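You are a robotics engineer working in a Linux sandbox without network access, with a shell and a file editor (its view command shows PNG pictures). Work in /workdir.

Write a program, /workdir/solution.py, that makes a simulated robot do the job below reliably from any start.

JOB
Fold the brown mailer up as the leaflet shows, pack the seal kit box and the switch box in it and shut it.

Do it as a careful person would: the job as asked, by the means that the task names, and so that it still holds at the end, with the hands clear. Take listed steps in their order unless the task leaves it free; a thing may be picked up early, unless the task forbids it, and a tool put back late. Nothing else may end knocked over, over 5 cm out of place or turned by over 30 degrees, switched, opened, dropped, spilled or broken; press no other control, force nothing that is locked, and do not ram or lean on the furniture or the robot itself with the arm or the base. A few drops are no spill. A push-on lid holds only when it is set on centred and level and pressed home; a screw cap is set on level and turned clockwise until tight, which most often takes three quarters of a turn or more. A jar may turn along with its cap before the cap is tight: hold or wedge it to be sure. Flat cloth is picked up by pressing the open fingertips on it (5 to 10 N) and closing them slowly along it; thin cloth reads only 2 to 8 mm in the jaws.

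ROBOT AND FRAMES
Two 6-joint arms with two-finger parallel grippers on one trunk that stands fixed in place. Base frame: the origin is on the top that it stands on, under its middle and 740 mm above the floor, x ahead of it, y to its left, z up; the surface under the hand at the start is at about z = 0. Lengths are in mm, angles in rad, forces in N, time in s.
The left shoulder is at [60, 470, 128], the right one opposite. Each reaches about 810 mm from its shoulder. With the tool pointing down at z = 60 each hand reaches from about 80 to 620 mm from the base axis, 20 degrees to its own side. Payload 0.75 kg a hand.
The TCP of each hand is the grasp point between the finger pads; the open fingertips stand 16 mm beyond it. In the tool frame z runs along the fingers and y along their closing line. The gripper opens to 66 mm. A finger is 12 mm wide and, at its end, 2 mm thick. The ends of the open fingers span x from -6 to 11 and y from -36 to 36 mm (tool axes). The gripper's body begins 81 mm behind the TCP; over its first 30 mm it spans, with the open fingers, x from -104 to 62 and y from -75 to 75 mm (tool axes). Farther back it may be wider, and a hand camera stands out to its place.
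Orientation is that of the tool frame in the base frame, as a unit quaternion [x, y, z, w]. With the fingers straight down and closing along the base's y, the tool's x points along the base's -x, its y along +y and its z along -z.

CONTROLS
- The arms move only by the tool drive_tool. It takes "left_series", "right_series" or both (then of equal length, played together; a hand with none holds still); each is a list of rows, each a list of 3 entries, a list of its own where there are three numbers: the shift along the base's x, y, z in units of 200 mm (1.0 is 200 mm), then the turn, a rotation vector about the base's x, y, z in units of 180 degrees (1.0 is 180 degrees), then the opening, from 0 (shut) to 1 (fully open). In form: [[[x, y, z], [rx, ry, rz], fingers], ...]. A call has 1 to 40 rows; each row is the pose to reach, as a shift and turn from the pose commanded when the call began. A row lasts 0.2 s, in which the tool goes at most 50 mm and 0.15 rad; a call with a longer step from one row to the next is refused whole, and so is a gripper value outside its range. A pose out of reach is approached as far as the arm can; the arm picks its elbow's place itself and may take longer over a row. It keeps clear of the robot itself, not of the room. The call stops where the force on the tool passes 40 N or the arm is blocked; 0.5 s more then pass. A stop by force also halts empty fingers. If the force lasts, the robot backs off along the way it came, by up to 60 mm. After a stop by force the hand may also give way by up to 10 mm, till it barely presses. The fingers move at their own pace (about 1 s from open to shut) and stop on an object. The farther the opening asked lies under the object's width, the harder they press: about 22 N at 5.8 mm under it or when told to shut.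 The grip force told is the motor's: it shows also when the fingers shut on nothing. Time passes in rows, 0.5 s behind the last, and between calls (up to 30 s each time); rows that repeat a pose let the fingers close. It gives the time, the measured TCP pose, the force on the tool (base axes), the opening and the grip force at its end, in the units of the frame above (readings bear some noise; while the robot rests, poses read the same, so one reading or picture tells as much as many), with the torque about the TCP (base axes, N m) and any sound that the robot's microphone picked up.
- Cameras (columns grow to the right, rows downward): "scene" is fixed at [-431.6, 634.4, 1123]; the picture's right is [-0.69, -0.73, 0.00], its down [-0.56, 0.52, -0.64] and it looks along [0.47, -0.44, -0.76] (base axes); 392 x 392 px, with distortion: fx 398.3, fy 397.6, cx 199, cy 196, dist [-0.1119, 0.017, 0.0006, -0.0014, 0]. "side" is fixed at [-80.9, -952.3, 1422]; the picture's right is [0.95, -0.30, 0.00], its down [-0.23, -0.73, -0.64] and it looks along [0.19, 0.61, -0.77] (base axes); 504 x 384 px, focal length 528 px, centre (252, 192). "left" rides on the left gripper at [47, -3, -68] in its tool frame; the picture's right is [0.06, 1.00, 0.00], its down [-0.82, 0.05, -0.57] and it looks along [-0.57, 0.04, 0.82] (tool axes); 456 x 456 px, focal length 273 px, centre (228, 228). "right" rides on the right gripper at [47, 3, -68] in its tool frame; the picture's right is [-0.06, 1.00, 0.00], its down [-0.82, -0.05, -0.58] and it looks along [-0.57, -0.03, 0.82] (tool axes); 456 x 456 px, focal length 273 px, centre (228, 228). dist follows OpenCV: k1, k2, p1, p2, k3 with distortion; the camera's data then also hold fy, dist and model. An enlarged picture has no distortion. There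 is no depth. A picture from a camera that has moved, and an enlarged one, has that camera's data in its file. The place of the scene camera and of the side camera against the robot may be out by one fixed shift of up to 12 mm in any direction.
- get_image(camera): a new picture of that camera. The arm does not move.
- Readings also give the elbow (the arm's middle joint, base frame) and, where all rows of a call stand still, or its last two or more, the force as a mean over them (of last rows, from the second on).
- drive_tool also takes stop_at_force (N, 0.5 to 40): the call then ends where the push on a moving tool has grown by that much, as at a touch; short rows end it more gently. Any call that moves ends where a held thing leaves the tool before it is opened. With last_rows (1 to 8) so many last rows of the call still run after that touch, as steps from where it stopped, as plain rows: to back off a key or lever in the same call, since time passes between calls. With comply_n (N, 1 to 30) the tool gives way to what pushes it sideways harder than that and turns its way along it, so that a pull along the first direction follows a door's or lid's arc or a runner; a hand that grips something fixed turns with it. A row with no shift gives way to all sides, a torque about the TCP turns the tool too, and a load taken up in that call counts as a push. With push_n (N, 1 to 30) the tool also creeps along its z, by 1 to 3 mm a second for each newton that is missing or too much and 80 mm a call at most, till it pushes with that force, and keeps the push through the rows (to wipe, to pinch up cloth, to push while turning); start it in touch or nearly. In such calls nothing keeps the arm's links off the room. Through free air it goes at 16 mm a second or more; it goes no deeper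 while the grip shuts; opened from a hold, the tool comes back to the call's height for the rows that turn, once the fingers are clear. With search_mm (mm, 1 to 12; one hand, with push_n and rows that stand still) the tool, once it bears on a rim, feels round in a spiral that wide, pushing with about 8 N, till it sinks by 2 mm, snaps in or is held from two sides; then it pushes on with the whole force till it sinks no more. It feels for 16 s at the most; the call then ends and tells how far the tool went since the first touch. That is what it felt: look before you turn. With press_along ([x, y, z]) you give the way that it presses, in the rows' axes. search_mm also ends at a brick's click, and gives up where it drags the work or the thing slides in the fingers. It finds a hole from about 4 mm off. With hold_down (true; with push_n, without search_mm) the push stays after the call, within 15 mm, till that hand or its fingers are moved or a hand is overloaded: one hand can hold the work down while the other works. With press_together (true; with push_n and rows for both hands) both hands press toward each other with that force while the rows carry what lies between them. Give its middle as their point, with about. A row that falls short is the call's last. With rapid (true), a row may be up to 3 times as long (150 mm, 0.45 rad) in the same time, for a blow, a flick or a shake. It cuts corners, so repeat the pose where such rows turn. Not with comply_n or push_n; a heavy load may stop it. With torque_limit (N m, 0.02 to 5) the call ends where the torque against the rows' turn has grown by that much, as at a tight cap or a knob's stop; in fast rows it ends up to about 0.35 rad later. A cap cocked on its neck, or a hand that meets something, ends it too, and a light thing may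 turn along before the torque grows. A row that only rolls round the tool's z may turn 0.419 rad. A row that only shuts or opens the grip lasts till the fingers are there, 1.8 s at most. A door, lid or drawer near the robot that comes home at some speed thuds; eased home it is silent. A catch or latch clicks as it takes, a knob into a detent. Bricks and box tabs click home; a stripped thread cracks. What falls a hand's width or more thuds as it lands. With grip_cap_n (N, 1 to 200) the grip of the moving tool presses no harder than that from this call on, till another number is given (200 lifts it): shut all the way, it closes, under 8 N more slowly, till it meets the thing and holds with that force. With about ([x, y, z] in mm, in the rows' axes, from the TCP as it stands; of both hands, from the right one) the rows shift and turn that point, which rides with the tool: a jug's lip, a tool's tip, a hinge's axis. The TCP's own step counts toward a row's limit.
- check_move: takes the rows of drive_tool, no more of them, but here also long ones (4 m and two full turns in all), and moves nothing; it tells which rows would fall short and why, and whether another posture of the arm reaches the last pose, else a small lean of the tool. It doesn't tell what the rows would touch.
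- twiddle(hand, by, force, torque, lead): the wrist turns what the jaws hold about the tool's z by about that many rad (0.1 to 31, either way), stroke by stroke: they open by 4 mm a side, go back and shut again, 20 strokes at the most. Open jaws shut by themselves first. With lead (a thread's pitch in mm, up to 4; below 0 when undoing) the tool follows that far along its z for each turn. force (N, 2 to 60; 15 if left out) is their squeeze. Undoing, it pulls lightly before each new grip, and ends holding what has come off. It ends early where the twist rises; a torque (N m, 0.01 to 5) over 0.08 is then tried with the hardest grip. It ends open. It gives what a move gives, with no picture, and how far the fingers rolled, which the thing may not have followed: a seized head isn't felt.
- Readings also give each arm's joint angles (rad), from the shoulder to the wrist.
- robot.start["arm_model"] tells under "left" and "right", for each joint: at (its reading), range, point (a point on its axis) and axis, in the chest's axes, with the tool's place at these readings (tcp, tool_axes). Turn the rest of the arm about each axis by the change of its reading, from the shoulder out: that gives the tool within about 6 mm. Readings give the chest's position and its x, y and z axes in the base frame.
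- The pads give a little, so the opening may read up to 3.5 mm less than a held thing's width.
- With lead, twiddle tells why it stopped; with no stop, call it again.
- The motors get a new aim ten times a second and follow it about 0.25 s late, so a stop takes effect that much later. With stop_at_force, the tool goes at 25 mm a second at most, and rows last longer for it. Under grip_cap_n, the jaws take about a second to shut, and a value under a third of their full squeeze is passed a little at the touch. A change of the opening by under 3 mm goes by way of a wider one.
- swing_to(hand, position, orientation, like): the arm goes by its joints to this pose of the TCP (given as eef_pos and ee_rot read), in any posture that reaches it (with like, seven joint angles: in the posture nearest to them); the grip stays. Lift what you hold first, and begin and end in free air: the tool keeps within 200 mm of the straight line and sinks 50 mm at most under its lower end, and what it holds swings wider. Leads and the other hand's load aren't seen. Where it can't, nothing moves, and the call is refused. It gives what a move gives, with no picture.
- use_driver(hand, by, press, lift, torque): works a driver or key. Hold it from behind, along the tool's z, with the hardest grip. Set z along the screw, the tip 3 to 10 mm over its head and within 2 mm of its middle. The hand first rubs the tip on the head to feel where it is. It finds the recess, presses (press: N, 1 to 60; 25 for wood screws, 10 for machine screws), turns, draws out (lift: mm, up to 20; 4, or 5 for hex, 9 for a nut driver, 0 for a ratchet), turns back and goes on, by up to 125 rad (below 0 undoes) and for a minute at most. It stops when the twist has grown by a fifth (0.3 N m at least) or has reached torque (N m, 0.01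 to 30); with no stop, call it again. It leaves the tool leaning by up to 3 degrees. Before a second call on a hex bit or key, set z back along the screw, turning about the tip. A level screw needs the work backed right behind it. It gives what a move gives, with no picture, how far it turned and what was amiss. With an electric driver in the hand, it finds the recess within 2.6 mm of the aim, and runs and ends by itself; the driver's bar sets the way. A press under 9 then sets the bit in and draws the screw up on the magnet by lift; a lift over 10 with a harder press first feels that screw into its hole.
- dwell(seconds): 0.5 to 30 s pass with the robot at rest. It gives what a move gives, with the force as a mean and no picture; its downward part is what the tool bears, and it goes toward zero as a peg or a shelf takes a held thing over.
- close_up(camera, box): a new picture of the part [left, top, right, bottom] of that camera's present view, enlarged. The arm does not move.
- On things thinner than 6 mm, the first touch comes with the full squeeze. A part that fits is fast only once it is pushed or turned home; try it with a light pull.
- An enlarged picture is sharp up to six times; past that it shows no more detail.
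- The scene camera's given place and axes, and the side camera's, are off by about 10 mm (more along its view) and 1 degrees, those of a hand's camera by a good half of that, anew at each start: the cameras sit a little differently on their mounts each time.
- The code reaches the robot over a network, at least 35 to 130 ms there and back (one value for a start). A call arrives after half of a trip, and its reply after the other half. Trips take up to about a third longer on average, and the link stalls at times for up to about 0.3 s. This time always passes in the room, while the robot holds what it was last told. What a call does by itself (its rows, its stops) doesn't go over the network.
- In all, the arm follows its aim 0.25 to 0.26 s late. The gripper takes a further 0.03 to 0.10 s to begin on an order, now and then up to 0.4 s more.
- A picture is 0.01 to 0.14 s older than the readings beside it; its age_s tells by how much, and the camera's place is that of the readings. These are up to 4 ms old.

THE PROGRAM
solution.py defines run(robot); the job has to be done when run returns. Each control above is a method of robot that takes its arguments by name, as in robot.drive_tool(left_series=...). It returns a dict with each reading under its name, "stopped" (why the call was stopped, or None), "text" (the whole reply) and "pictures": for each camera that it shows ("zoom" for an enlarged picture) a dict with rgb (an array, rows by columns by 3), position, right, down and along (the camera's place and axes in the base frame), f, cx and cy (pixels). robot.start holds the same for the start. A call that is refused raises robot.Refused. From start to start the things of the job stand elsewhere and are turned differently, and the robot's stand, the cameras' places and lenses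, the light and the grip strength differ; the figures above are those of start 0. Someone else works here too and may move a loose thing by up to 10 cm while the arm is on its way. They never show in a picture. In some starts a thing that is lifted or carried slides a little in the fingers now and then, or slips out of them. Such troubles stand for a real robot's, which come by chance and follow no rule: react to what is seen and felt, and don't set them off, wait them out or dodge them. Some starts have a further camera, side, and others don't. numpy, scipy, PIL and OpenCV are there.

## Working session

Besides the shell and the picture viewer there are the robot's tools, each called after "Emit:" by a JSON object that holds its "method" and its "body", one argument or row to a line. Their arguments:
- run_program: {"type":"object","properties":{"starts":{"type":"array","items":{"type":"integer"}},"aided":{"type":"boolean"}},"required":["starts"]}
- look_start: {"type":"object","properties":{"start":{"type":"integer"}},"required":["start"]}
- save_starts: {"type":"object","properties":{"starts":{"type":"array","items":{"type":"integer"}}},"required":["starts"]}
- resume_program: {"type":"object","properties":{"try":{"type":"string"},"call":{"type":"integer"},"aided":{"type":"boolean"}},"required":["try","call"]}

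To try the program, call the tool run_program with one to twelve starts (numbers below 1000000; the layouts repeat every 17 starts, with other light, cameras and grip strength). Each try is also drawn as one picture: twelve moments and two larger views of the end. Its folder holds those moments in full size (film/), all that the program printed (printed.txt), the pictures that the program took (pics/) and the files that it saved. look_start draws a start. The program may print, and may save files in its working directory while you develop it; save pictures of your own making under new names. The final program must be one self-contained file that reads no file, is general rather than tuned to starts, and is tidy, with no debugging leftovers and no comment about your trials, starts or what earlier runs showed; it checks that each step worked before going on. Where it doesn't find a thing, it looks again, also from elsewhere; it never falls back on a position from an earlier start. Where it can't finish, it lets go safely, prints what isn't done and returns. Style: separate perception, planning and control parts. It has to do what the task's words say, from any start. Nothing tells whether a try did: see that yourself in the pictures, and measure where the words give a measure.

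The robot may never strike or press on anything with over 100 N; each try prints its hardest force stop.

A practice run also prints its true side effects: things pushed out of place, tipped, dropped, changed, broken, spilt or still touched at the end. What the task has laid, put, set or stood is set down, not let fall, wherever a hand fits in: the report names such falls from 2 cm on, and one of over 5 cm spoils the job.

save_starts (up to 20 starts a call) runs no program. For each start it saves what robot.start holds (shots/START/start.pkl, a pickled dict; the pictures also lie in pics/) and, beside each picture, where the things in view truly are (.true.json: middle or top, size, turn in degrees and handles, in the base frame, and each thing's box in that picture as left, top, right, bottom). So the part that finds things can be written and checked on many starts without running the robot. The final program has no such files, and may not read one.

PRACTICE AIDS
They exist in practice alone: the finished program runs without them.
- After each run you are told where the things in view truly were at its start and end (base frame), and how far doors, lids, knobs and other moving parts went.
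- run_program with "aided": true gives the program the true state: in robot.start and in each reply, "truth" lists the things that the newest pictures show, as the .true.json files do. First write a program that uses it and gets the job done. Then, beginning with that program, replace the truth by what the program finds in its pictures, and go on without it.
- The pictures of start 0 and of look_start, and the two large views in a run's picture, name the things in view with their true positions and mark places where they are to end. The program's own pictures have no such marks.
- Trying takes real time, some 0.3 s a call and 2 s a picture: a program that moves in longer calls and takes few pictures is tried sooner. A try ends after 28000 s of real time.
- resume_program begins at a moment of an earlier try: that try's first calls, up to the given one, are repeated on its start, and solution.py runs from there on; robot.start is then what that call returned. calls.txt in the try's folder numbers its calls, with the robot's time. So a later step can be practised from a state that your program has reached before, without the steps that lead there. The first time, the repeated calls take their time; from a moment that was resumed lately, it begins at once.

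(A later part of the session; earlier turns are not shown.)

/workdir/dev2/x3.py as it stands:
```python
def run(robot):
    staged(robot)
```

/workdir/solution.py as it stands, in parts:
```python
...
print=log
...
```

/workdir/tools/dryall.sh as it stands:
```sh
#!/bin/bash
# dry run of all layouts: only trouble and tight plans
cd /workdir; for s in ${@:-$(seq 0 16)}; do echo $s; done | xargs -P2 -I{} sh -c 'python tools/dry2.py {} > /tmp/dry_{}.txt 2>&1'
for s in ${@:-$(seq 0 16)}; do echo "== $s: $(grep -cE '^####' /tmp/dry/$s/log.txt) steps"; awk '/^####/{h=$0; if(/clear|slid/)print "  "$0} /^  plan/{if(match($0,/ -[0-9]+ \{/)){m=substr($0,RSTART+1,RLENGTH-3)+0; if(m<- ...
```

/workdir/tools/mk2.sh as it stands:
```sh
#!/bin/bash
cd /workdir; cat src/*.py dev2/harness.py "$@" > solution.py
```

Emit:
{"method": "run_program", "body": {
  "starts": [105,106,108],
  "aided": true
}}

```text
start 105: the program ran to its end; ended at 544 s after 384 calls; force stops 0; side effects: none; picture: runs/068_start105/film.png
truly, at the start (base frame, mm): brown mailer middle [125.0, 156.0, 2.0], turned -105.0 degrees; seal kit box middle [416.0, -326.0, 10.0], turned 2.0 degrees; brown mailer inside top [129.0, 155.0, 3.0], turned -105.0 degrees; switch box middle [240.0, -191.0, 11.0], turned -142.0 degrees; brown mailer lid middle [308.0, 109.0, 2.0], turned to -0.0 degrees (shut 90.0, open 0.0); brown mailer tuck flap middle [396.0, 86.0, 2.0], turned to -0.0 degrees (shut 90.0, open 0.0); brown mailer right lid wing middle [281.0, 0.0, 2.0], turned to 0.0 degrees (shut 90.0, open 0.0); brown mailer left lid wing middle [337.0, 218.0, 2.0], turned to 0.0 degrees (shut 90.0, open 0.0); brown mailer back wall middle [218.0, 132.0, 2.0], turned to -0.0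 degrees (shut 90.0, open 0.0); brown mailer right back ear middle [185.0, 14.0, 2.0], turned to 0.0 degrees (shut 90.0, open 0.0); brown mailer left back ear middle [247.0, 251.0, 2.0], turned to 0.0 degrees (shut 90.0, open 0.0); mailer leaflet middle [551.0, 41.0, 133.0], turned -90.0 degrees; brown mailer right inner wall middle [73.0, -44.0, 2.0], turned to 0.0 degrees (shut 90.0, open 0.0); brown mailer right wall top middle [82.0, -8.0, 2.0], turned to 0.0 degrees (shut 90.0, open 0.0); brown mailer right outer wall middle [92.0, 28.0, 2.0], turned to 0.0 degrees (shut 90.0, open 0.0); brown mailer left outer wall middle [158.0, 285.0, 2.0], turned to 0.0 degrees (shut 90.0, open 0.0)
truly, at the end (base frame, mm): brown mailer middle [125.0, 156.0, 2.0], turned -105.0 degrees; seal kit box middle [360.0, -348.0, 10.0], turned 2.0 degrees; brown mailer inside top [129.0, 155.0, 3.0], turned -105.0 degrees; switch box middle [329.0, -439.0, 11.0], turned 1.0 degrees; brown mailer left wall top middle [168.0, 321.0, 2.0], turned to 0.0 degrees (shut 90.0, open 0.0); brown mailer left inner wall middle [177.0, 356.0, 2.0], turned to 0.0 degrees (shut 90.0, open 0.0); brown mailer left outer wall middle [158.0, 285.0, 2.0], turned to 0.0 degrees (shut 90.0, open 0.0); brown mailer left front ear middle [65.0, 299.0, 2.0], turned to -0.0 degrees (shut 90.0, open 0.0); brown mailer left back ear middle [247.0, 251.0, 2.0], turned to 0.0 degrees (shut 90.0, open 0.0); stapler arm middle [581.0, -425.0, 41.0], turned to -0.0 degrees (shut 0.0, open 9.0); stapler middle [580.0, -425.0, 16.0], turned 20.0 degrees; brown mailer front wall middle [33.0, 180.0, 2.0], turned to 0.0 degrees (shut 90.0, open 0.0); brown mailer left lid wing middle [337.0, 218.0, 2.0], turned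 to 0.0 degrees (shut 90.0, open 0.0); brown mailer back wall middle [218.0, 132.0, 2.0], turned to -0.0 degrees (shut 90.0, open 0.0); brown mailer lid middle [308.0, 109.0, 2.0], turned to -0.0 degrees (shut 90.0, open 0.0)
truly, parts that move: brown mailer lid turns from 90 (shut) to 0 (open) degrees: -0 at the start, -0 to -0 on the way, -0 at the end; brown mailer tuck flap turns from 90 (shut) to 0 (open) degrees: -0 at the start, -0 to -0 on the way, -0 at the end; brown mailer right lid wing turns from 90 (shut) to 0 (open) degrees: 0 at the start, 0 to 0 on the way, 0 at the end; brown mailer left lid wing turns from 90 (shut) to 0 (open) degrees: 0 at the start, 0 to 0 on the way, 0 at the end; brown mailer back wall turns from 90 (shut) to 0 (open) degrees: -0 at the start, -0 to -0 on the way, -0 at the end; brown mailer right back ear turns from 90 (shut) to 0 (open) degrees: 0 at the start, 0 to 0 on the way, 0 at the end; brown mailer left back ear turns from 90 (shut) to 0 (open) degrees: 0 at the start, 0 to 0 on the way, 0 at the end; brown mailer right inner wall turns from 90 (shut) to 0 (open) degrees: 0 at the start, 0 to 0 on the way, 0 at the end

start 106: the program ran to its end; ended at 442 s after 333 calls; force stops 0; side effects: none; picture: runs/068_start106/film.png
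truly, at the start (base frame, mm): brown mailer middle [162.0, 155.0, 2.0], turned -86.0 degrees; seal kit box middle [463.0, -213.0, 10.0], turned 146.0 degrees; brown mailer inside top [166.0, 155.0, 3.0], turned -86.0 degrees; switch box middle [209.0, -170.0, 11.0], turned -57.0 degrees; brown mailer lid middle [351.0, 169.0, 2.0], turned to -0.0 degrees (shut 90.0, open 0.0); brown mailer tuck flap middle [441.0, 176.0, 2.0], turned to -0.0 degrees (shut 90.0, open 0.0); brown mailer left lid wing middle [343.0, 281.0, 2.0], turned to 0.0 degrees (shut 90.0, open 0.0); brown mailer back wall middle [257.0, 162.0, 2.0], turned to -0.0 degrees (shut 90.0, open 0.0); brown mailer right lid wing middle [360.0, 57.0, 2.0], turned to 0.0 degrees (shut 90.0, open 0.0); mailer leaflet middle [592.0, 127.0, 133.0], turned -91.0 degrees; brown mailer left back ear middle [247.0, 284.0, 2.0], turned to 0.0 degrees (shut 90.0, open 0.0); brown mailer right back ear middle [265.0, 40.0, 2.0], turned to 0.0 degrees (shut 90.0, open 0.0); brown mailer right inner wall middle [177.0, -51.0, 2.0], turned to 0.0 degrees (shut 90.0, open 0.0); brown mailer left outer wall middle [152.0, 287.0, 2.0], turned to 0.0 degrees (shut 90.0, open 0.0); brown mailer right wall top middle [175.0, -15.0, 2.0], turned to 0.0 degrees (shut 90.0, open 0.0); brown mailer left wall top middle [149.0, 324.0, 2.0], turned to 0.0 degrees (shut 90.0, open 0.0)
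truly, at the end (base frame, mm): brown mailer middle [162.0, 155.0, 2.0], turned -86.0 degrees; seal kit box middle [310.0, -446.0, 10.0], turned 179.0 degrees; brown mailer inside top [166.0, 155.0, 3.0], turned -86.0 degrees; switch box middle [413.0, -326.0, 11.0], turned -1.0 degrees; brown mailer left back ear middle [247.0, 284.0, 2.0], turned to 0.0 degrees (shut 90.0, open 0.0); brown mailer left wall top middle [149.0, 324.0, 2.0], turned to 0.0 degrees (shut 90.0, open 0.0); brown mailer left inner wall middle [146.0, 361.0, 2.0], turned to 0.0 degrees (shut 90.0, open 0.0); brown mailer left outer wall middle [152.0, 287.0, 2.0], turned to 0.0 degrees (shut 90.0, open 0.0); brown mailer left lid wing middle [343.0, 281.0, 2.0], turned to 0.0 degrees (shut 90.0, open 0.0); stapler arm middle [581.0, -425.0, 41.0], turned to -0.0 degrees (shut 0.0, open 9.0); brown mailer left front ear middle [59.0, 270.0, 2.0], turned to -0.0 degrees (shut 90.0, open 0.0); brown mailer back wall middle [257.0, 162.0, 2.0], turned to -0.0 degrees (shut 90.0, open 0.0); brown mailer lid middle [351.0, 169.0, 2.0], turned to -0.0 degrees (shut 90.0, open 0.0); stapler middle [580.0, -425.0, 16.0], turned 20.0 degrees; brown mailer front wall middle [67.0, 148.0, 2.0], turned to 0.0 degrees (shut 90.0, open 0.0); brown mailer tuck flap middle [441.0, 176.0, 2.0], turned to -0.0 degrees (shut 90.0, open 0.0)
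truly, parts that move: brown mailer lid turns from 90 (shut) to 0 (open) degrees: -0 at the start, -0 to -0 on the way, -0 at the end; brown mailer tuck flap turns from 90 (shut) to 0 (open) degrees: -0 at the start, -0 to -0 on the way, -0 at the end; brown mailer left lid wing turns from 90 (shut) to 0 (open) degrees: 0 at the start, 0 to 0 on the way, 0 at the end; brown mailer back wall turns from 90 (shut) to 0 (open) degrees: -0 at the start, -0 to -0 on the way, -0 at the end; brown mailer right lid wing turns from 90 (shut) to 0 (open) degrees: 0 at the start, 0 to 0 on the way, 0 at the end; brown mailer left back ear turns from 90 (shut) to 0 (open) degrees: 0 at the start, 0 to 0 on the way, 0 at the end; brown mailer right back ear turns from 90 (shut) to 0 (open) degrees: 0 at the start, 0 to 0 on the way, 0 at the end; brown mailer right inner wall turns from 90 (shut) to 0 (open) degrees: 0 at the start, 0 to 0 on the way, 0 at the end

start 108: the program ran to its end; ended at 663 s after 467 calls; force stops 0; side effects: none; picture: runs/068_start108/film.png
truly, at the start (base frame, mm): brown mailer middle [112.0, 167.0, 2.0], turned -105.0 degrees; seal kit box middle [366.0, -305.0, 10.0], turned 7.0 degrees; brown mailer inside top [116.0, 166.0, 3.0], turned -105.0 degrees; switch box middle [299.0, -63.0, 11.0], turned 157.0 degrees; brown mailer right lid wing middle [267.0, 10.0, 2.0], turned to 0.0 degrees (shut 90.0, open 0.0); brown mailer lid middle [295.0, 119.0, 2.0], turned to -0.0 degrees (shut 90.0, open 0.0); brown mailer left lid wing middle [324.0, 227.0, 2.0], turned to 0.0 degrees (shut 90.0, open 0.0); brown mailer tuck flap middle [382.0, 96.0, 2.0], turned to -0.0 degrees (shut 90.0, open 0.0); mailer leaflet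 middle [527.0, 259.0, 133.0], turned -93.0 degrees; brown mailer right back ear middle [172.0, 24.0, 2.0], turned to 0.0 degrees (shut 90.0, open 0.0); brown mailer back wall middle [204.0, 142.0, 2.0], turned to -0.0 degrees (shut 90.0, open 0.0); brown mailer left back ear middle [234.0, 261.0, 2.0], turned to 0.0 degrees (shut 90.0, open 0.0); brown mailer right inner wall middle [59.0, -33.0, 2.0], turned to 0.0 degrees (shut 90.0, open 0.0); brown mailer right wall top middle [69.0, 3.0, 2.0], turned to 0.0 degrees (shut 90.0, open 0.0); brown mailer right outer wall middle [78.0, 39.0, 2.0], turned to 0.0 degrees (shut 90.0, open 0.0); brown mailer left outer wall middle [146.0, 295.0, 2.0], turned to 0.0 degrees (shut 90.0, open 0.0)
truly, at the end (base frame, mm): brown mailer middle [112.0, 167.0, 2.0], turned -105.0 degrees; seal kit box middle [335.0, -446.0, 10.0], turned -1.0 degrees; brown mailer inside top [116.0, 166.0, 3.0], turned -105.0 degrees; switch box middle [435.0, -328.0, 11.0], turned 178.0 degrees; stapler arm middle [534.0, -426.0, 41.0], turned to -0.0 degrees (shut 0.0, open 9.0); brown mailer left wall top middle [155.0, 331.0, 2.0], turned to 0.0 degrees (shut 90.0, open 0.0); brown mailer left inner wall middle [164.0, 367.0, 2.0], turned to 0.0 degrees (shut 90.0, open 0.0); brown mailer left outer wall middle [146.0, 295.0, 2.0], turned to 0.0 degrees (shut 90.0, open 0.0); stapler middle [533.0, -426.0, 16.0], turned 21.0 degrees; brown mailer left back ear middle [234.0, 261.0, 2.0], turned to 0.0 degrees (shut 90.0, open 0.0); brown mailer left front ear middle [52.0, 309.0, 2.0], turned to -0.0 degrees (shut 90.0, open 0.0); brown mailer left lid wing middle [324.0, 227.0, 2.0], turned to 0.0 degrees (shut 90.0, open 0.0); brown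 mailer back wall middle [204.0, 142.0, 2.0], turned to -0.0 degrees (shut 90.0, open 0.0); brown mailer front wall middle [20.0, 191.0, 2.0], turned to 0.0 degrees (shut 90.0, open 0.0); brown mailer lid middle [295.0, 119.0, 2.0], turned to -0.0 degrees (shut 90.0, open 0.0); mailer leaflet middle [527.0, 259.0, 133.0], turned -93.0 degrees
truly, parts that move: brown mailer right lid wing turns from 90 (shut) to 0 (open) degrees: 0 at the start, 0 to 0 on the way, 0 at the end; brown mailer lid turns from 90 (shut) to 0 (open) degrees: -0 at the start, -0 to -0 on the way, -0 at the end; brown mailer left lid wing turns from 90 (shut) to 0 (open) degrees: 0 at the start, 0 to 0 on the way, 0 at the end; brown mailer tuck flap turns from 90 (shut) to 0 (open) degrees: -0 at the start, -0 to -0 on the way, -0 at the end; brown mailer right back ear turns from 90 (shut) to 0 (open) degrees: 0 at the start, 0 to 0 on the way, 0 at the end; brown mailer back wall turns from 90 (shut) to 0 (open) degrees: -0 at the start, -0 to -0 on the way, -0 at the end; brown mailer left back ear turns from 90 (shut) to 0 (open) degrees: 0 at the start, 0 to 0 on the way, 0 at the end; brown mailer right inner wall turns from 90 (shut) to 0 (open) degrees: 0 at the start, 0 to 0 on the way, 0 at the end
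```

```bash
cd /workdir; for s in 105 106 108; do echo "== $s"; grep -E "^====|MISHAP|FAILED|CRASH|DONE" runs/068_start$s/log.txt | sed 's/(the readings are.*//; s/\.0//g; s/; the comm.*//' | cut -c1-150; done
```

```text
== 105
==== SCENE switch box 75 0 5
==== FOUND [ 333. -335.    8.   20.] flat [([339, -332, 23], 7, 17), ([416, -326, 10], 2, 0)]
==== FOUND [ 332. -336.    8.   20.] flat [([339, -332, 23], 7, 17), ([416, -326, 10], 2, 0)]
==== FOUND [ 331. -335.    9.   20.] flat [([339, -332, 23], 7, 17), ([416, -326, 10], 2, 0)]
==== FOUND [ 332. -336.    8.   20.] flat [([339, -332, 23], 7, 17), ([416, -326, 10], 2, 0)]
==== RECOVERED 3 [([345, -438, 11], 1, 0), ([416, -326, 10], 2, 0)]
==== SCENE seal kit box 0 38 0
==== FOUND [ 344. -399.    0.    0.] flat [([347, -397, 21], 1, 31), ([345, -438, 11], 1, 0)]
==== RECOVERED 0 [([346, -339, 10], 1, 0), ([345, -438, 11], 1, 0)]
==== SCENE switch box -66 -22 65
==== FOUND [ 267. -316.   56.    0.] flat [([274, -317, 21], 57, 35), ([346, -339, 10], 1, 0)]
==== mishap the switch box is not in the fingers
==== FOUND [ 276. -319.   47.    0.] flat [([282, -321, 20], 47, 28), ([359, -348, 10], 2, 0)]
==== RECOVERED 1 [([329, -439, 11], 1, 0), ([360, -348, 10], 2, 0)]
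DONE
== 106
==== SCENE seal kit box 0 44 0
==== staging the seal kit box is not in the fingers
==== FOUND [ 390. -446.    0.    0.] flat [([382, -452, 10], 179, 0), ([409, -327, 11], 0, 0)]
==== RECOVERED 0 [([312, -446, 10], 179, 0), ([409, -327, 11], 0, 0)]
==== SCENE switch box 75 0 5
242 318s dr r e0/0 F[-4 -2 -1] g15/0 M(162,155,4)  MISHAP stopped in row 8 (right hand): the held thing left the tool
==== staging stopped in row 8 (right hand): the held thing left the tool
==== FOUND [ 420. -324.    0.    0.] flat [([412, -330, 11], 0, 0), ([312, -446, 10], 179, 0)]
==== RECOVERED 0 [([413, -326, 11], -1, 0), ([312, -446, 10], 179, 0)]
==== SCENE seal kit box 0 38 0
==== FOUND [ 422. -366.   -0.    0.] flat [([413, -370, 21], 179, 28), ([413, -326, 11], -1, 0)]
==== RECOVERED 0 [([310, -446, 10], 179, 0), ([413, -326, 11], -1, 0)]
DONE
== 108
==== SCENE seal kit box 0 38 0
==== FOUND [ 385. -420.   -2.    0.] flat [([378, -426, 21], -2, 31), ([372, -468, 11], 179, 0)]
==== RECOVERED 0 [([275, -344, 10], 179, 0), ([373, -469, 11], 179, 0)]
==== SCENE switch box -66 -22 65
==== FOUND [ 206. -310.   58.    0.] flat [([204, -318, 21], -124, 33), ([275, -344, 10], 179, 0)]
==== mishap the switch box is not in the fingers
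==== FOUND [ 211. -315.   57.    0.] flat [([210, -323, 20], -125, 28), ([286, -351, 10], -180, 0)]
==== RECOVERED 1 [([435, -328, 11], 178, 0), ([286, -347, 10], -180, 0)]
==== SCENE seal kit box 0 44 0
==== FOUND [ 439. -369.   -3.    0.] flat [([433, -375, 20], 177, 28), ([435, -328, 11], 178, 0)]
==== RECOVERED 0 [([335, -446, 10], -1, 0), ([435, -328, 11], 178, 0)]
DONE
```

```bash
cd /workdir; export OMP_NUM_THREADS=1; tools/mk2.sh dev2/x3.py; N=20 tools/dryall.sh | grep -E "==|DONE|FAIL|CRASH" | paste - - | head -20; cat src/*.py > solution.py; cp solution.py /tmp/solution_069.py; rm -rf /tmp/src_069; cp -r src /tmp/src_069; python3 -m py_compile solution.py; python3 -m pyflakes solution.py 2>&1 | head; wc -l solution.py; python3 -c "
import random; random.seed(20261222)
L=list(range(17)); random.shuffle(L); print([(random.randrange(20,58000)*17+l) for l in L], L)"
```

```text
== 0: 19 steps	  DONE
== 1: 18 steps	  DONE
== 2: 19 steps	  DONE
== 3: 17 steps	  DONE
== 4: 18 steps	  DONE
== 5: 18 steps	  DONE
== 6: 18 steps	  DONE
== 7: 18 steps	  DONE
== 8: 18 steps	  DONE
== 9: 17 steps	  DONE
== 10: 19 steps	  DONE
== 11: 19 steps	  DONE
== 12: 18 steps	  DONE
== 13: 18 steps	  DONE
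== 14: 20 steps	  DONE
== 15: 18 steps	  DONE
== 16: 18 steps	  DONE
python3.13: No module named pyflakes
2394 solution.py
[733588, 535307, 257596, 778405, 104309, 936841, 51119, 478549, 894066, 110714, 256747, 685430, 195724, 131486, 817140, 912889, 174877] [4, 11, 12, 9, 14, 5, 0, 16, 2, 10, 13, 7, 3, 8, 1, 6, 15]
```

Emit:
{"method": "run_program", "body": {
  "starts": [733588,535307,257596,778405,104309,936841,51119,478549,894066,110714,256747,685430]
}}

```text
start 733588: the program ran to its end; ended at 1407 s after 754 calls; force stops 0; side effects: none; picture: runs/069_start733588/film.png
truly, at the start (base frame, mm): brown mailer middle [162.0, 155.0, 2.0], turned -86.0 degrees; seal kit box middle [463.0, -213.0, 10.0], turned 146.0 degrees; brown mailer inside top [166.0, 155.0, 3.0], turned -86.0 degrees; switch box middle [209.0, -170.0, 11.0], turned -57.0 degrees; brown mailer lid middle [351.0, 169.0, 2.0], turned to -0.0 degrees (shut 90.0, open 0.0); brown mailer tuck flap middle [441.0, 176.0, 2.0], turned to -0.0 degrees (shut 90.0, open 0.0); brown mailer left lid wing middle [343.0, 281.0, 2.0], turned to 0.0 degrees (shut 90.0, open 0.0); brown mailer back wall middle [257.0, 162.0, 2.0], turned to -0.0 degrees (shut 90.0, open 0.0); brown mailer right lid wing middle [360.0, 57.0, 2.0], turned to 0.0 degrees (shut 90.0, open 0.0); mailer leaflet middle [592.0, 127.0, 133.0], turned -91.0 degrees; brown mailer left back ear middle [247.0, 284.0, 2.0], turned to 0.0 degrees (shut 90.0, open 0.0); brown mailer right back ear middle [265.0, 40.0, 2.0], turned to 0.0 degrees (shut 90.0, open 0.0); brown mailer right inner wall middle [177.0, -51.0, 2.0], turned to 0.0 degrees (shut 90.0, open 0.0); brown mailer right wall top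 middle [175.0, -15.0, 2.0], turned to 0.0 degrees (shut 90.0, open 0.0); brown mailer left outer wall middle [152.0, 287.0, 2.0], turned to 0.0 degrees (shut 90.0, open 0.0); brown mailer right outer wall middle [172.0, 23.0, 2.0], turned to 0.0 degrees (shut 90.0, open 0.0)
truly, at the end (base frame, mm): brown mailer middle [274.0, -1.0, 2.0], turned -89.0 degrees; seal kit box middle [280.0, 27.0, 13.0], turned 0.0 degrees; brown mailer inside top [278.0, -1.0, 3.0], turned -89.0 degrees; switch box middle [281.0, -33.0, 14.0], turned 1.0 degrees; brown mailer right wall top middle [276.0, -97.0, 70.0], turned to 80.5 degrees (shut 90.0, open 0.0); brown mailer left wall top middle [272.0, 94.0, 70.0], turned to 84.0 degrees (shut 90.0, open 0.0); brown mailer right lid wing middle [277.0, -88.0, 42.0], turned to 91.8 degrees (shut 90.0, open 0.0); brown mailer left lid wing middle [273.0, 85.0, 42.0], turned to 91.2 degrees (shut 90.0, open 0.0); brown mailer right front ear middle [242.0, -97.0, 35.0], turned to 89.5 degrees (shut 90.0, open 0.0); brown mailer right outer wall middle [276.0, -100.0, 36.0], turned to 89.7 degrees (shut 90.0, open 0.0); brown mailer right inner wall middle [276.0, -93.0, 37.0], turned to 98.8 degrees (shut 90.0, open 0.0); brown mailer left outer wall middle [272.0, 97.0, 36.0], turned to 89.6 degrees (shut 90.0, open 0.0); brown mailer left front ear middle [237.0, 93.0, 35.0], turned to 89.5 degrees (shut 90.0, open 0.0); brown mailer left inner wall middle [272.0, 90.0, 37.0], turned to 95.4 degrees (shut 90.0, open 0.0); brown mailer left back ear middle [305.0, 94.0, 34.0], turned to 89.6 degrees (shut 90.0, open 0.0); brown mailer right back ear middle [310.0, -96.0, 34.0], turned to 89.6 degrees (shut 90.0, open 0.0)
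truly, parts that move: brown mailer lid turns from 90 (shut) to 0 (open) degrees: -0 at the start, -1.3 to 91.1 on the way, 91.1 at the end; brown mailer tuck flap turns from 90 (shut) to 0 (open) degrees: -0 at the start, -32 to 111.9 on the way, 88.5 at the end; brown mailer left lid wing turns from 90 (shut) to 0 (open) degrees: 0 at the start, 0 to 152.7 on the way, 91.2 at the end; brown mailer back wall turns from 90 (shut) to 0 (open) degrees: -0 at the start, -0 to 142.2 on the way, 91.1 at the end; brown mailer right lid wing turns from 90 (shut) to 0 (open) degrees: 0 at the start, 0 to 153.5 on the way, 91.8 at the end; brown mailer left back ear turns from 90 (shut) to 0 (open) degrees: 0 at the start, -13 to 130.8 on the way, 89.6 at the end; brown mailer right back ear turns from 90 (shut) to 0 (open) degrees: 0 at the start, -13 to 130.8 on the way, 89.6 at the end; brown mailer right inner wall turns from 90 (shut) to 0 (open) degrees: 0 at the start, -0.1 to 109.7 on the way, 98.8 at the end

start 535307: the program ran to its end; ended at 1495 s after 835 calls; force stops 0; side effects: none; picture: runs/069_start535307/film.png
truly, at the start (base frame, mm): brown mailer middle [149.0, 117.0, 2.0], turned -73.0 degrees; seal kit box middle [509.0, -143.0, 10.0], turned 15.0 degrees; brown mailer inside top [153.0, 118.0, 3.0], turned -73.0 degrees; switch box middle [363.0, -149.0, 11.0], turned 144.0 degrees; brown mailer lid middle [330.0, 173.0, 2.0], turned to -0.0 degrees (shut 90.0, open 0.0); brown mailer back wall middle [240.0, 146.0, 2.0], turned to -0.0 degrees (shut 90.0, open 0.0); brown mailer left lid wing middle [297.0, 281.0, 2.0], turned to 0.0 degrees (shut 90.0, open 0.0); brown mailer tuck flap middle [416.0, 200.0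, 2.0], turned to -0.0 degrees (shut 90.0, open 0.0); brown mailer right lid wing middle [364.0, 66.0, 2.0], turned to 0.0 degrees (shut 90.0, open 0.0); brown mailer left back ear middle [202.0, 262.0, 2.0], turned to 0.0 degrees (shut 90.0, open 0.0); brown mailer right back ear middle [275.0, 28.0, 2.0], turned to 0.0 degrees (shut 90.0, open 0.0); mailer leaflet middle [542.0, 269.0, 133.0], turned -80.0 degrees; brown mailer left outer wall middle [110.0, 244.0, 2.0], turned to 0.0 degrees (shut 90.0, open 0.0); brown mailer right outer wall middle [188.0, -9.0, 2.0], turned to 0.0 degrees (shut 90.0, open 0.0); brown mailer left wall top middle [98.0, 279.0, 2.0], turned to 0.0 degrees (shut 90.0, open 0.0); brown mailer right wall top middle [200.0, -45.0, 2.0], turned to 0.0 degrees (shut 90.0, open 0.0)
truly, at the end (base frame, mm): brown mailer middle [279.0, 5.0, 2.0], turned -88.0 degrees; seal kit box middle [281.0, 36.0, 13.0], turned -178.0 degrees; brown mailer inside top [283.0, 5.0, 3.0], turned -88.0 degrees; switch box middle [282.0, -26.0, 14.0], turned -178.0 degrees; brown mailer right wall top middle [282.0, -90.0, 70.0], turned to 84.4 degrees (shut 90.0, open 0.0); brown mailer left wall top middle [276.0, 100.0, 70.0], turned to 86.0 degrees (shut 90.0, open 0.0); brown mailer right lid wing middle [282.0, -81.0, 42.0], turned to 91.4 degrees (shut 90.0, open 0.0); brown mailer right front ear middle [245.0, -91.0, 36.0], turned to 89.5 degrees (shut 90.0, open 0.0); brown mailer left lid wing middle [277.0, 91.0, 42.0], turned to 91.3 degrees (shut 90.0, open 0.0); brown mailer right outer wall middle [282.0, -94.0, 36.0], turned to 89.6 degrees (shut 90.0, open 0.0); brown mailer left front ear middle [239.0, 99.0, 36.0], turned to 89.5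 degrees (shut 90.0, open 0.0); brown mailer right inner wall middle [282.0, -86.0, 37.0], turned to 94.9 degrees (shut 90.0, open 0.0); brown mailer left outer wall middle [276.0, 103.0, 36.0], turned to 89.6 degrees (shut 90.0, open 0.0); brown mailer left inner wall middle [276.0, 96.0, 37.0], turned to 93.4 degrees (shut 90.0, open 0.0); brown mailer right back ear middle [315.0, -89.0, 34.0], turned to 89.6 degrees (shut 90.0, open 0.0); brown mailer left back ear middle [309.0, 101.0, 34.0], turned to 89.6 degrees (shut 90.0, open 0.0)
truly, parts that move: brown mailer lid turns from 90 (shut) to 0 (open) degrees: -0 at the start, -2.2 to 91.1 on the way, 91.1 at the end; brown mailer back wall turns from 90 (shut) to 0 (open) degrees: -0 at the start, -0 to 143.3 on the way, 91.1 at the end; brown mailer left lid wing turns from 90 (shut) to 0 (open) degrees: 0 at the start, 0 to 152.8 on the way, 91.3 at the end; brown mailer tuck flap turns from 90 (shut) to 0 (open) degrees: -0 at the start, -31.3 to 112.8 on the way, 88.4 at the end; brown mailer right lid wing turns from 90 (shut) to 0 (open) degrees: 0 at the start, 0 to 153 on the way, 91.4 at the end; brown mailer left back ear turns from 90 (shut) to 0 (open) degrees: 0 at the start, -15.6 to 130.5 on the way, 89.6 at the end; brown mailer right back ear turns from 90 (shut) to 0 (open) degrees: 0 at the start, -5.8 to 130.3 on the way, 89.6 at the end; brown mailer left outer wall turns from 90 (shut) to 0 (open) degrees: 0 at the start, -2.1 to 90.3 on the way, 89.6 at the end
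clearing the seal kit box away: the seal kit box is not in the fingers

start 257596: the program ran to its end; ended at 1530 s after 840 calls; force stops 0; side effects: none; picture: runs/069_start257596/film.png
truly, at the start (base frame, mm): brown mailer middle [117.0, 144.0, 2.0], turned -84.0 degrees; seal kit box middle [609.0, -262.0, 10.0], turned 22.0 degrees; brown mailer inside top [121.0, 145.0, 3.0], turned -84.0 degrees; switch box middle [283.0, -120.0, 11.0], turned -173.0 degrees; brown mailer lid middle [305.0, 164.0, 2.0], turned to -0.0 degrees (shut 90.0, open 0.0); brown mailer tuck flap middle [395.0, 173.0, 2.0], turned to -0.0 degrees (shut 90.0, open 0.0); brown mailer right lid wing middle [317.0, 52.0, 2.0], turned to 0.0 degrees (shut 90.0, open 0.0); mailer leaflet middle [550.0, 92.0, 133.0], turned -105.0 degrees; brown mailer back wall middle [212.0, 154.0, 2.0], turned to -0.0 degrees (shut 90.0, open 0.0); brown mailer left lid wing middle [295.0, 276.0, 2.0], turned to 0.0 degrees (shut 90.0, open 0.0); brown mailer right back ear middle [223.0, 32.0, 2.0], turned to 0.0 degrees (shut 90.0, open 0.0); brown mailer left back ear middle [198.0, 276.0, 2.0], turned to 0.0 degrees (shut 90.0, open 0.0); brown mailer right outer wall middle [130.0, 13.0, 2.0], turned to 0.0 degrees (shut 90.0, open 0.0); brown mailer right wall top middle [134.0, -25.0, 2.0], turned to 0.0 degrees (shut 90.0, open 0.0); brown mailer left outer wall middle [104.0, 276.0, 2.0], turned to 0.0 degrees (shut 90.0, open 0.0); brown mailer right inner wall middle [138.0, -61.0, 2.0], turned to 0.0 degrees (shut 90.0, open 0.0)
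truly, at the end (base frame, mm): brown mailer middle [281.0, 2.0, 2.0], turned -90.0 degrees; seal kit box middle [285.0, 35.0, 13.0], turned 178.0 degrees; brown mailer inside top [285.0, 2.0, 3.0], turned -90.0 degrees; switch box middle [283.0, -27.0, 14.0], turned -1.0 degrees; brown mailer left wall top middle [282.0, 97.0, 70.0], turned to 82.9 degrees (shut 90.0, open 0.0); brown mailer right wall top middle [281.0, -93.0, 70.0], turned to 81.0 degrees (shut 90.0, open 0.0); brown mailer left lid wing middle [283.0, 88.0, 42.0], turned to 91.2 degrees (shut 90.0, open 0.0); brown mailer right lid wing middle [281.0, -84.0, 42.0], turned to 91.8 degrees (shut 90.0, open 0.0); brown mailer left front ear middle [247.0, 97.0, 35.0], turned to 89.5 degrees (shut 90.0, open 0.0); brown mailer left outer wall middle [282.0, 100.0, 36.0], turned to 89.6 degrees (shut 90.0, open 0.0); brown mailer right front ear middle [245.0, -93.0, 35.0], turned to 89.5 degrees (shut 90.0, open 0.0); brown mailer left inner wall middle [282.0, 93.0, 37.0], turned to 96.5 degrees (shut 90.0, open 0.0); brown mailer right outer wall middle [281.0, -97.0, 36.0], turned to 89.7 degrees (shut 90.0, open 0.0); brown mailer right inner wall middle [281.0, -90.0, 37.0], turned to 98.3 degrees (shut 90.0, open 0.0); brown mailer left back ear middle [316.0, 97.0, 34.0], turned to 89.6 degrees (shut 90.0, open 0.0); brown mailer right back ear middle [314.0, -94.0, 34.0], turned to 89.6 degrees (shut 90.0, open 0.0)
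truly, parts that move: brown mailer lid turns from 90 (shut) to 0 (open) degrees: -0 at the start, -2.9 to 91.1 on the way, 91.1 at the end; brown mailer tuck flap turns from 90 (shut) to 0 (open) degrees: -0 at the start, -30.7 to 108.8 on the way, 88.5 at the end; brown mailer right lid wing turns from 90 (shut) to 0 (open) degrees: 0 at the start, 0 to 153.7 on the way, 91.8 at the end; brown mailer back wall turns from 90 (shut) to 0 (open) degrees: -0 at the start, -0 to 143 on the way, 91.1 at the end; brown mailer left lid wing turns from 90 (shut) to 0 (open) degrees: 0 at the start, 0 to 152.5 on the way, 91.2 at the end; brown mailer right back ear turns from 90 (shut) to 0 (open) degrees: 0 at the start, -14.7 to 130.7 on the way, 89.6 at the end; brown mailer left back ear turns from 90 (shut) to 0 (open) degrees: 0 at the start, -14.6 to 130.1 on the way, 89.6 at the end; brown mailer right outer wall turns from 90 (shut) to 0 (open) degrees: 0 at the start, -1.7 to 90.4 on the way, 89.7 at the end
packing the seal kit box: no hand has room for this

start 778405: the program ran to its end; ended at 915 s after 856 calls; force stops 0; side effects: none; picture: runs/069_start778405/film.png
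truly, at the start (base frame, mm): brown mailer middle [132.0, 111.0, 2.0], turned -94.0 degrees; seal kit box middle [592.0, -302.0, 10.0], turned -86.0 degrees; brown mailer inside top [136.0, 111.0, 3.0], turned -94.0 degrees; switch box middle [360.0, -72.0, 11.0], turned 12.0 degrees; brown mailer lid middle [321.0, 98.0, 2.0], turned to -0.0 degrees (shut 90.0, open 0.0); brown mailer tuck flap middle [411.0, 92.0, 2.0], turned to -0.0 degrees (shut 90.0, open 0.0); brown mailer back wall middle [227.0, 104.0, 2.0], turned to -0.0 degrees (shut 90.0, open 0.0); brown mailer left lid wing middle [329.0, 210.0, 2.0], turned to 0.0 degrees (shut 90.0, open 0.0); brown mailer right lid wing middle [314.0, -14.0, 2.0], turned to 0.0 degrees (shut 90.0, open 0.0); brown mailer left back ear middle [234.0, 227.0, 2.0], turned to 0.0 degrees (shut 90.0, open 0.0); mailer leaflet middle [561.0, 190.0, 133.0], turned -89.0 degrees; brown mailer right back ear middle [218.0, -18.0, 2.0], turned to 0.0 degrees (shut 90.0, open 0.0); brown mailer left outer wall middle [141.0, 243.0, 2.0], turned to 0.0 degrees (shut 90.0, open 0.0); brown mailer right outer wall middle [123.0, -21.0, 2.0], turned to 0.0 degrees (shut 90.0, open 0.0); brown mailer left wall top middle [143.0, 280.0, 2.0], turned to 0.0 degrees (shut 90.0, open 0.0); brown mailer right wall top middle [120.0, -58.0, 2.0], turned to 0.0 degrees (shut 90.0, open 0.0)
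truly, at the end (base frame, mm): brown mailer middle [132.0, 111.0, 2.0], turned -94.0 degrees; seal kit box middle [592.0, -302.0, 10.0], turned -86.0 degrees; brown mailer inside top [136.0, 111.0, 3.0], turned -94.0 degrees; switch box middle [360.0, -72.0, 11.0], turned 12.0 degrees
truly, parts that move: brown mailer lid turns from 90 (shut) to 0 (open) degrees: -0 at the start, -0 to -0 on the way, -0 at the end; brown mailer tuck flap turns from 90 (shut) to 0 (open) degrees: -0 at the start, -0 to -0 on the way, -0 at the end; brown mailer back wall turns from 90 (shut) to 0 (open) degrees: -0 at the start, -0 to -0 on the way, -0 at the end; brown mailer left lid wing turns from 90 (shut) to 0 (open) degrees: 0 at the start, 0 to 0 on the way, 0 at the end; brown mailer right lid wing turns from 90 (shut) to 0 (open) degrees: 0 at the start, 0 to 0 on the way, 0 at the end; brown mailer left back ear turns from 90 (shut) to 0 (open) degrees: 0 at the start, 0 to 0 on the way, 0 at the end; brown mailer right back ear turns from 90 (shut) to 0 (open) degrees: 0 at the start, 0 to 0 on the way, 0 at the end; brown mailer left outer wall turns from 90 (shut) to 0 (open) degrees: 0 at the start, 0 to 0 on the way, 0 at the end
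getting ready: the switch box is not to be seen
getting ready: the switch box is not to be seen
getting ready: the switch box is not to be seen
getting ready: the switch box is not to be seen
Given up: the mailer and the boxes were not all found. Not done: the whole job.

start 104309: the program ran to its end; ended at 1521 s after 847 calls; force stops 0; side effects: none; picture: runs/069_start104309/film.png
truly, at the start (base frame, mm): brown mailer middle [252.0, -17.0, 2.0], turned 58.0 degrees; seal kit box middle [119.0, 280.0, 10.0], turned 3.0 degrees; brown mailer inside top [248.0, -15.0, 3.0], turned 58.0 degrees; switch box middle [182.0, 430.0, 11.0], turned 98.0 degrees; brown mailer right inner wall middle [362.0, 158.0, 2.0], turned to 0.0 degrees (shut 90.0, open 0.0); brown mailer left front ear middle [266.0, -171.0, 2.0], turned to -0.0 degrees (shut 90.0, open 0.0); brown mailer right back ear middle [237.0, 137.0, 2.0], turned to 0.0 degrees (shut 90.0, open 0.0); brown mailer right lid wing middle [151.0, 180.0, 2.0], turned to 0.0 degrees (shut 90.0, open 0.0); brown mailer right wall top middle [342.0, 127.0, 2.0], turned to 0.0 degrees (shut 90.0, open 0.0); brown mailer right outer wall middle [322.0, 95.0, 2.0], turned to 0.0 degrees (shut 90.0, open 0.0); brown mailer left inner wall middle [142.0, -192.0, 2.0], turned to 0.0 degrees (shut 90.0, open 0.0); brown mailer left wall top middle [161.0, -161.0, 2.0], turned to 0.0 degrees (shut 90.0, open 0.0)
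truly, at the end (base frame, mm): brown mailer middle [273.0, -8.0, 2.0], turned -91.0 degrees; seal kit box middle [278.0, -39.0, 13.0], turned 179.0 degrees; brown mailer inside top [277.0, -8.0, 3.0], turned -91.0 degrees; switch box middle [279.0, 22.0, 14.0], turned -2.0 degrees; brown mailer left wall top middle [275.0, 87.0, 70.0], turned to 85.6 degrees (shut 90.0, open 0.0); brown mailer right wall top middle [271.0, -103.0, 70.0], turned to 80.8 degrees (shut 90.0, open 0.0); brown mailer left lid wing middle [275.0, 79.0, 42.0], turned to 90.0 degrees (shut 90.0, open 0.0); brown mailer left front ear middle [239.0, 88.0, 36.0], turned to 89.5 degrees (shut 90.0, open 0.0); brown mailer right lid wing middle [272.0, -95.0, 42.0], turned to 90.5 degrees (shut 90.0, open 0.0); brown mailer left outer wall middle [275.0, 91.0, 36.0], turned to 89.6 degrees (shut 90.0, open 0.0); brown mailer left inner wall middle [275.0, 83.0, 37.0], turned to 93.8 degrees (shut 90.0, open 0.0); brown mailer right front ear middle [236.0, -102.0, 36.0], turned to 89.5 degrees (shut 90.0, open 0.0); brown mailer right outer wall middle [271.0, -106.0, 36.0], turned to 89.7 degrees (shut 90.0, open 0.0); brown mailer right inner wall middle [271.0, -99.0, 37.0], turned to 98.5 degrees (shut 90.0, open 0.0); brown mailer left back ear middle [308.0, 87.0, 34.0], turned to 89.6 degrees (shut 90.0, open 0.0); brown mailer right back ear middle [304.0, -104.0, 34.0], turned to 89.6 degrees (shut 90.0, open 0.0)
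truly, parts that move: brown mailer right inner wall turns from 90 (shut) to 0 (open) degrees: 0 at the start, -0.2 to 109.2 on the way, 98.5 at the end; brown mailer left front ear turns from 90 (shut) to 0 (open) degrees: -0 at the start, -13.3 to 143.3 on the way, 89.5 at the end; brown mailer right back ear turns from 90 (shut) to 0 (open) degrees: 0 at the start, -10.1 to 130.2 on the way, 89.6 at the end; brown mailer right lid wing turns from 90 (shut) to 0 (open) degrees: 0 at the start, -0.1 to 151.5 on the way, 90.5 at the end; brown mailer right wall top turns from 90 (shut) to 0 (open) degrees: 0 at the start, -0.5 to 95.2 on the way, 80.8 at the end; brown mailer right outer wall turns from 90 (shut) to 0 (open) degrees: 0 at the start, -1.2 to 90.4 on the way, 89.7 at the end; brown mailer left inner wall turns from 90 (shut) to 0 (open) degrees: 0 at the start, 0 to 107 on the way, 93.8 at the end; brown mailer left wall top turns from 90 (shut) to 0 (open) degrees: 0 at the start, -0.5 to 98.9 on the way, 85.6 at the end

start 936841: the program ran to its end; ended at 1388 s after 757 calls; force stops 0; side effects: none; picture: runs/069_start936841/film.png
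truly, at the start (base frame, mm): brown mailer middle [125.0, 182.0, 2.0], turned -101.0 degrees; seal kit box middle [406.0, -217.0, 10.0], turned -101.0 degrees; brown mailer inside top [129.0, 181.0, 3.0], turned -101.0 degrees; switch box middle [340.0, -40.0, 11.0], turned -179.0 degrees; mailer leaflet middle [555.0, 252.0, 133.0], turned -84.0 degrees; brown mailer right lid wing middle [291.0, 35.0, 2.0], turned to 0.0 degrees (shut 90.0, open 0.0); brown mailer left lid wing middle [333.0, 256.0, 2.0], turned to 0.0 degrees (shut 90.0, open 0.0); brown mailer right back ear middle [195.0, 43.0, 2.0], turned to 0.0 degrees (shut 90.0, open 0.0); brown mailer tuck flap middle [400.0, 129.0, 2.0], turned to -0.0 degrees (shut 90.0, open 0.0); brown mailer left back ear middle [241.0, 284.0, 2.0], turned to 0.0 degrees (shut 90.0, open 0.0); brown mailer lid middle [311.0, 146.0, 2.0], turned to -0.0 degrees (shut 90.0, open 0.0); brown mailer right inner wall middle [86.0, -21.0, 2.0], turned to 0.0 degrees (shut 90.0, open 0.0); brown mailer right wall top middle [93.0, 15.0, 2.0], turned to 0.0 degrees (shut 90.0, open 0.0); brown mailer back wall middle [219.0, 164.0, 2.0], turned to -0.0 degrees (shut 90.0, open 0.0); brown mailer right outer wall middle [100.0, 51.0, 2.0], turned to 0.0 degrees (shut 90.0, open 0.0); brown mailer left inner wall middle [164.0, 384.0, 2.0], turned to 0.0 degrees (shut 90.0, open 0.0)
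truly, at the end (base frame, mm): brown mailer middle [271.0, 8.0, 2.0], turned -90.0 degrees; seal kit box middle [280.0, 38.0, 13.0], turned 0.0 degrees; brown mailer inside top [275.0, 8.0, 3.0], turned -90.0 degrees; switch box middle [278.0, -24.0, 14.0], turned 179.0 degrees; brown mailer right wall top middle [271.0, -87.0, 70.0], turned to 82.9 degrees (shut 90.0, open 0.0); brown mailer left wall top middle [271.0, 104.0, 69.0], turned to 91.8 degrees (shut 90.0, open 0.0); brown mailer right lid wing middle [271.0, -78.0, 42.0], turned to 91.8 degrees (shut 90.0, open 0.0); brown mailer right front ear middle [235.0, -87.0, 36.0], turned to 89.5 degrees (shut 90.0, open 0.0); brown mailer left lid wing middle [271.0, 95.0, 42.0], turned to 91.1 degrees (shut 90.0, open 0.0); brown mailer right outer wall middle [271.0, -90.0, 36.0], turned to 89.6 degrees (shut 90.0, open 0.0); brown mailer right inner wall middle [271.0, -83.0, 37.0], turned to 96.5 degrees (shut 90.0, open 0.0); brown mailer left front ear middle [235.0, 103.0, 36.0], turned to 89.5 degrees (shut 90.0, open 0.0); brown mailer left outer wall middle [271.0, 107.0, 36.0], turned to 89.6 degrees (shut 90.0, open 0.0); brown mailer left inner wall middle [271.0, 100.0, 36.0], turned to 87.6 degrees (shut 90.0, open 0.0); brown mailer right back ear middle [304.0, -87.0, 34.0], turned to 89.6 degrees (shut 90.0, open 0.0); brown mailer left back ear middle [304.0, 103.0, 34.0], turned to 89.6 degrees (shut 90.0, open 0.0)
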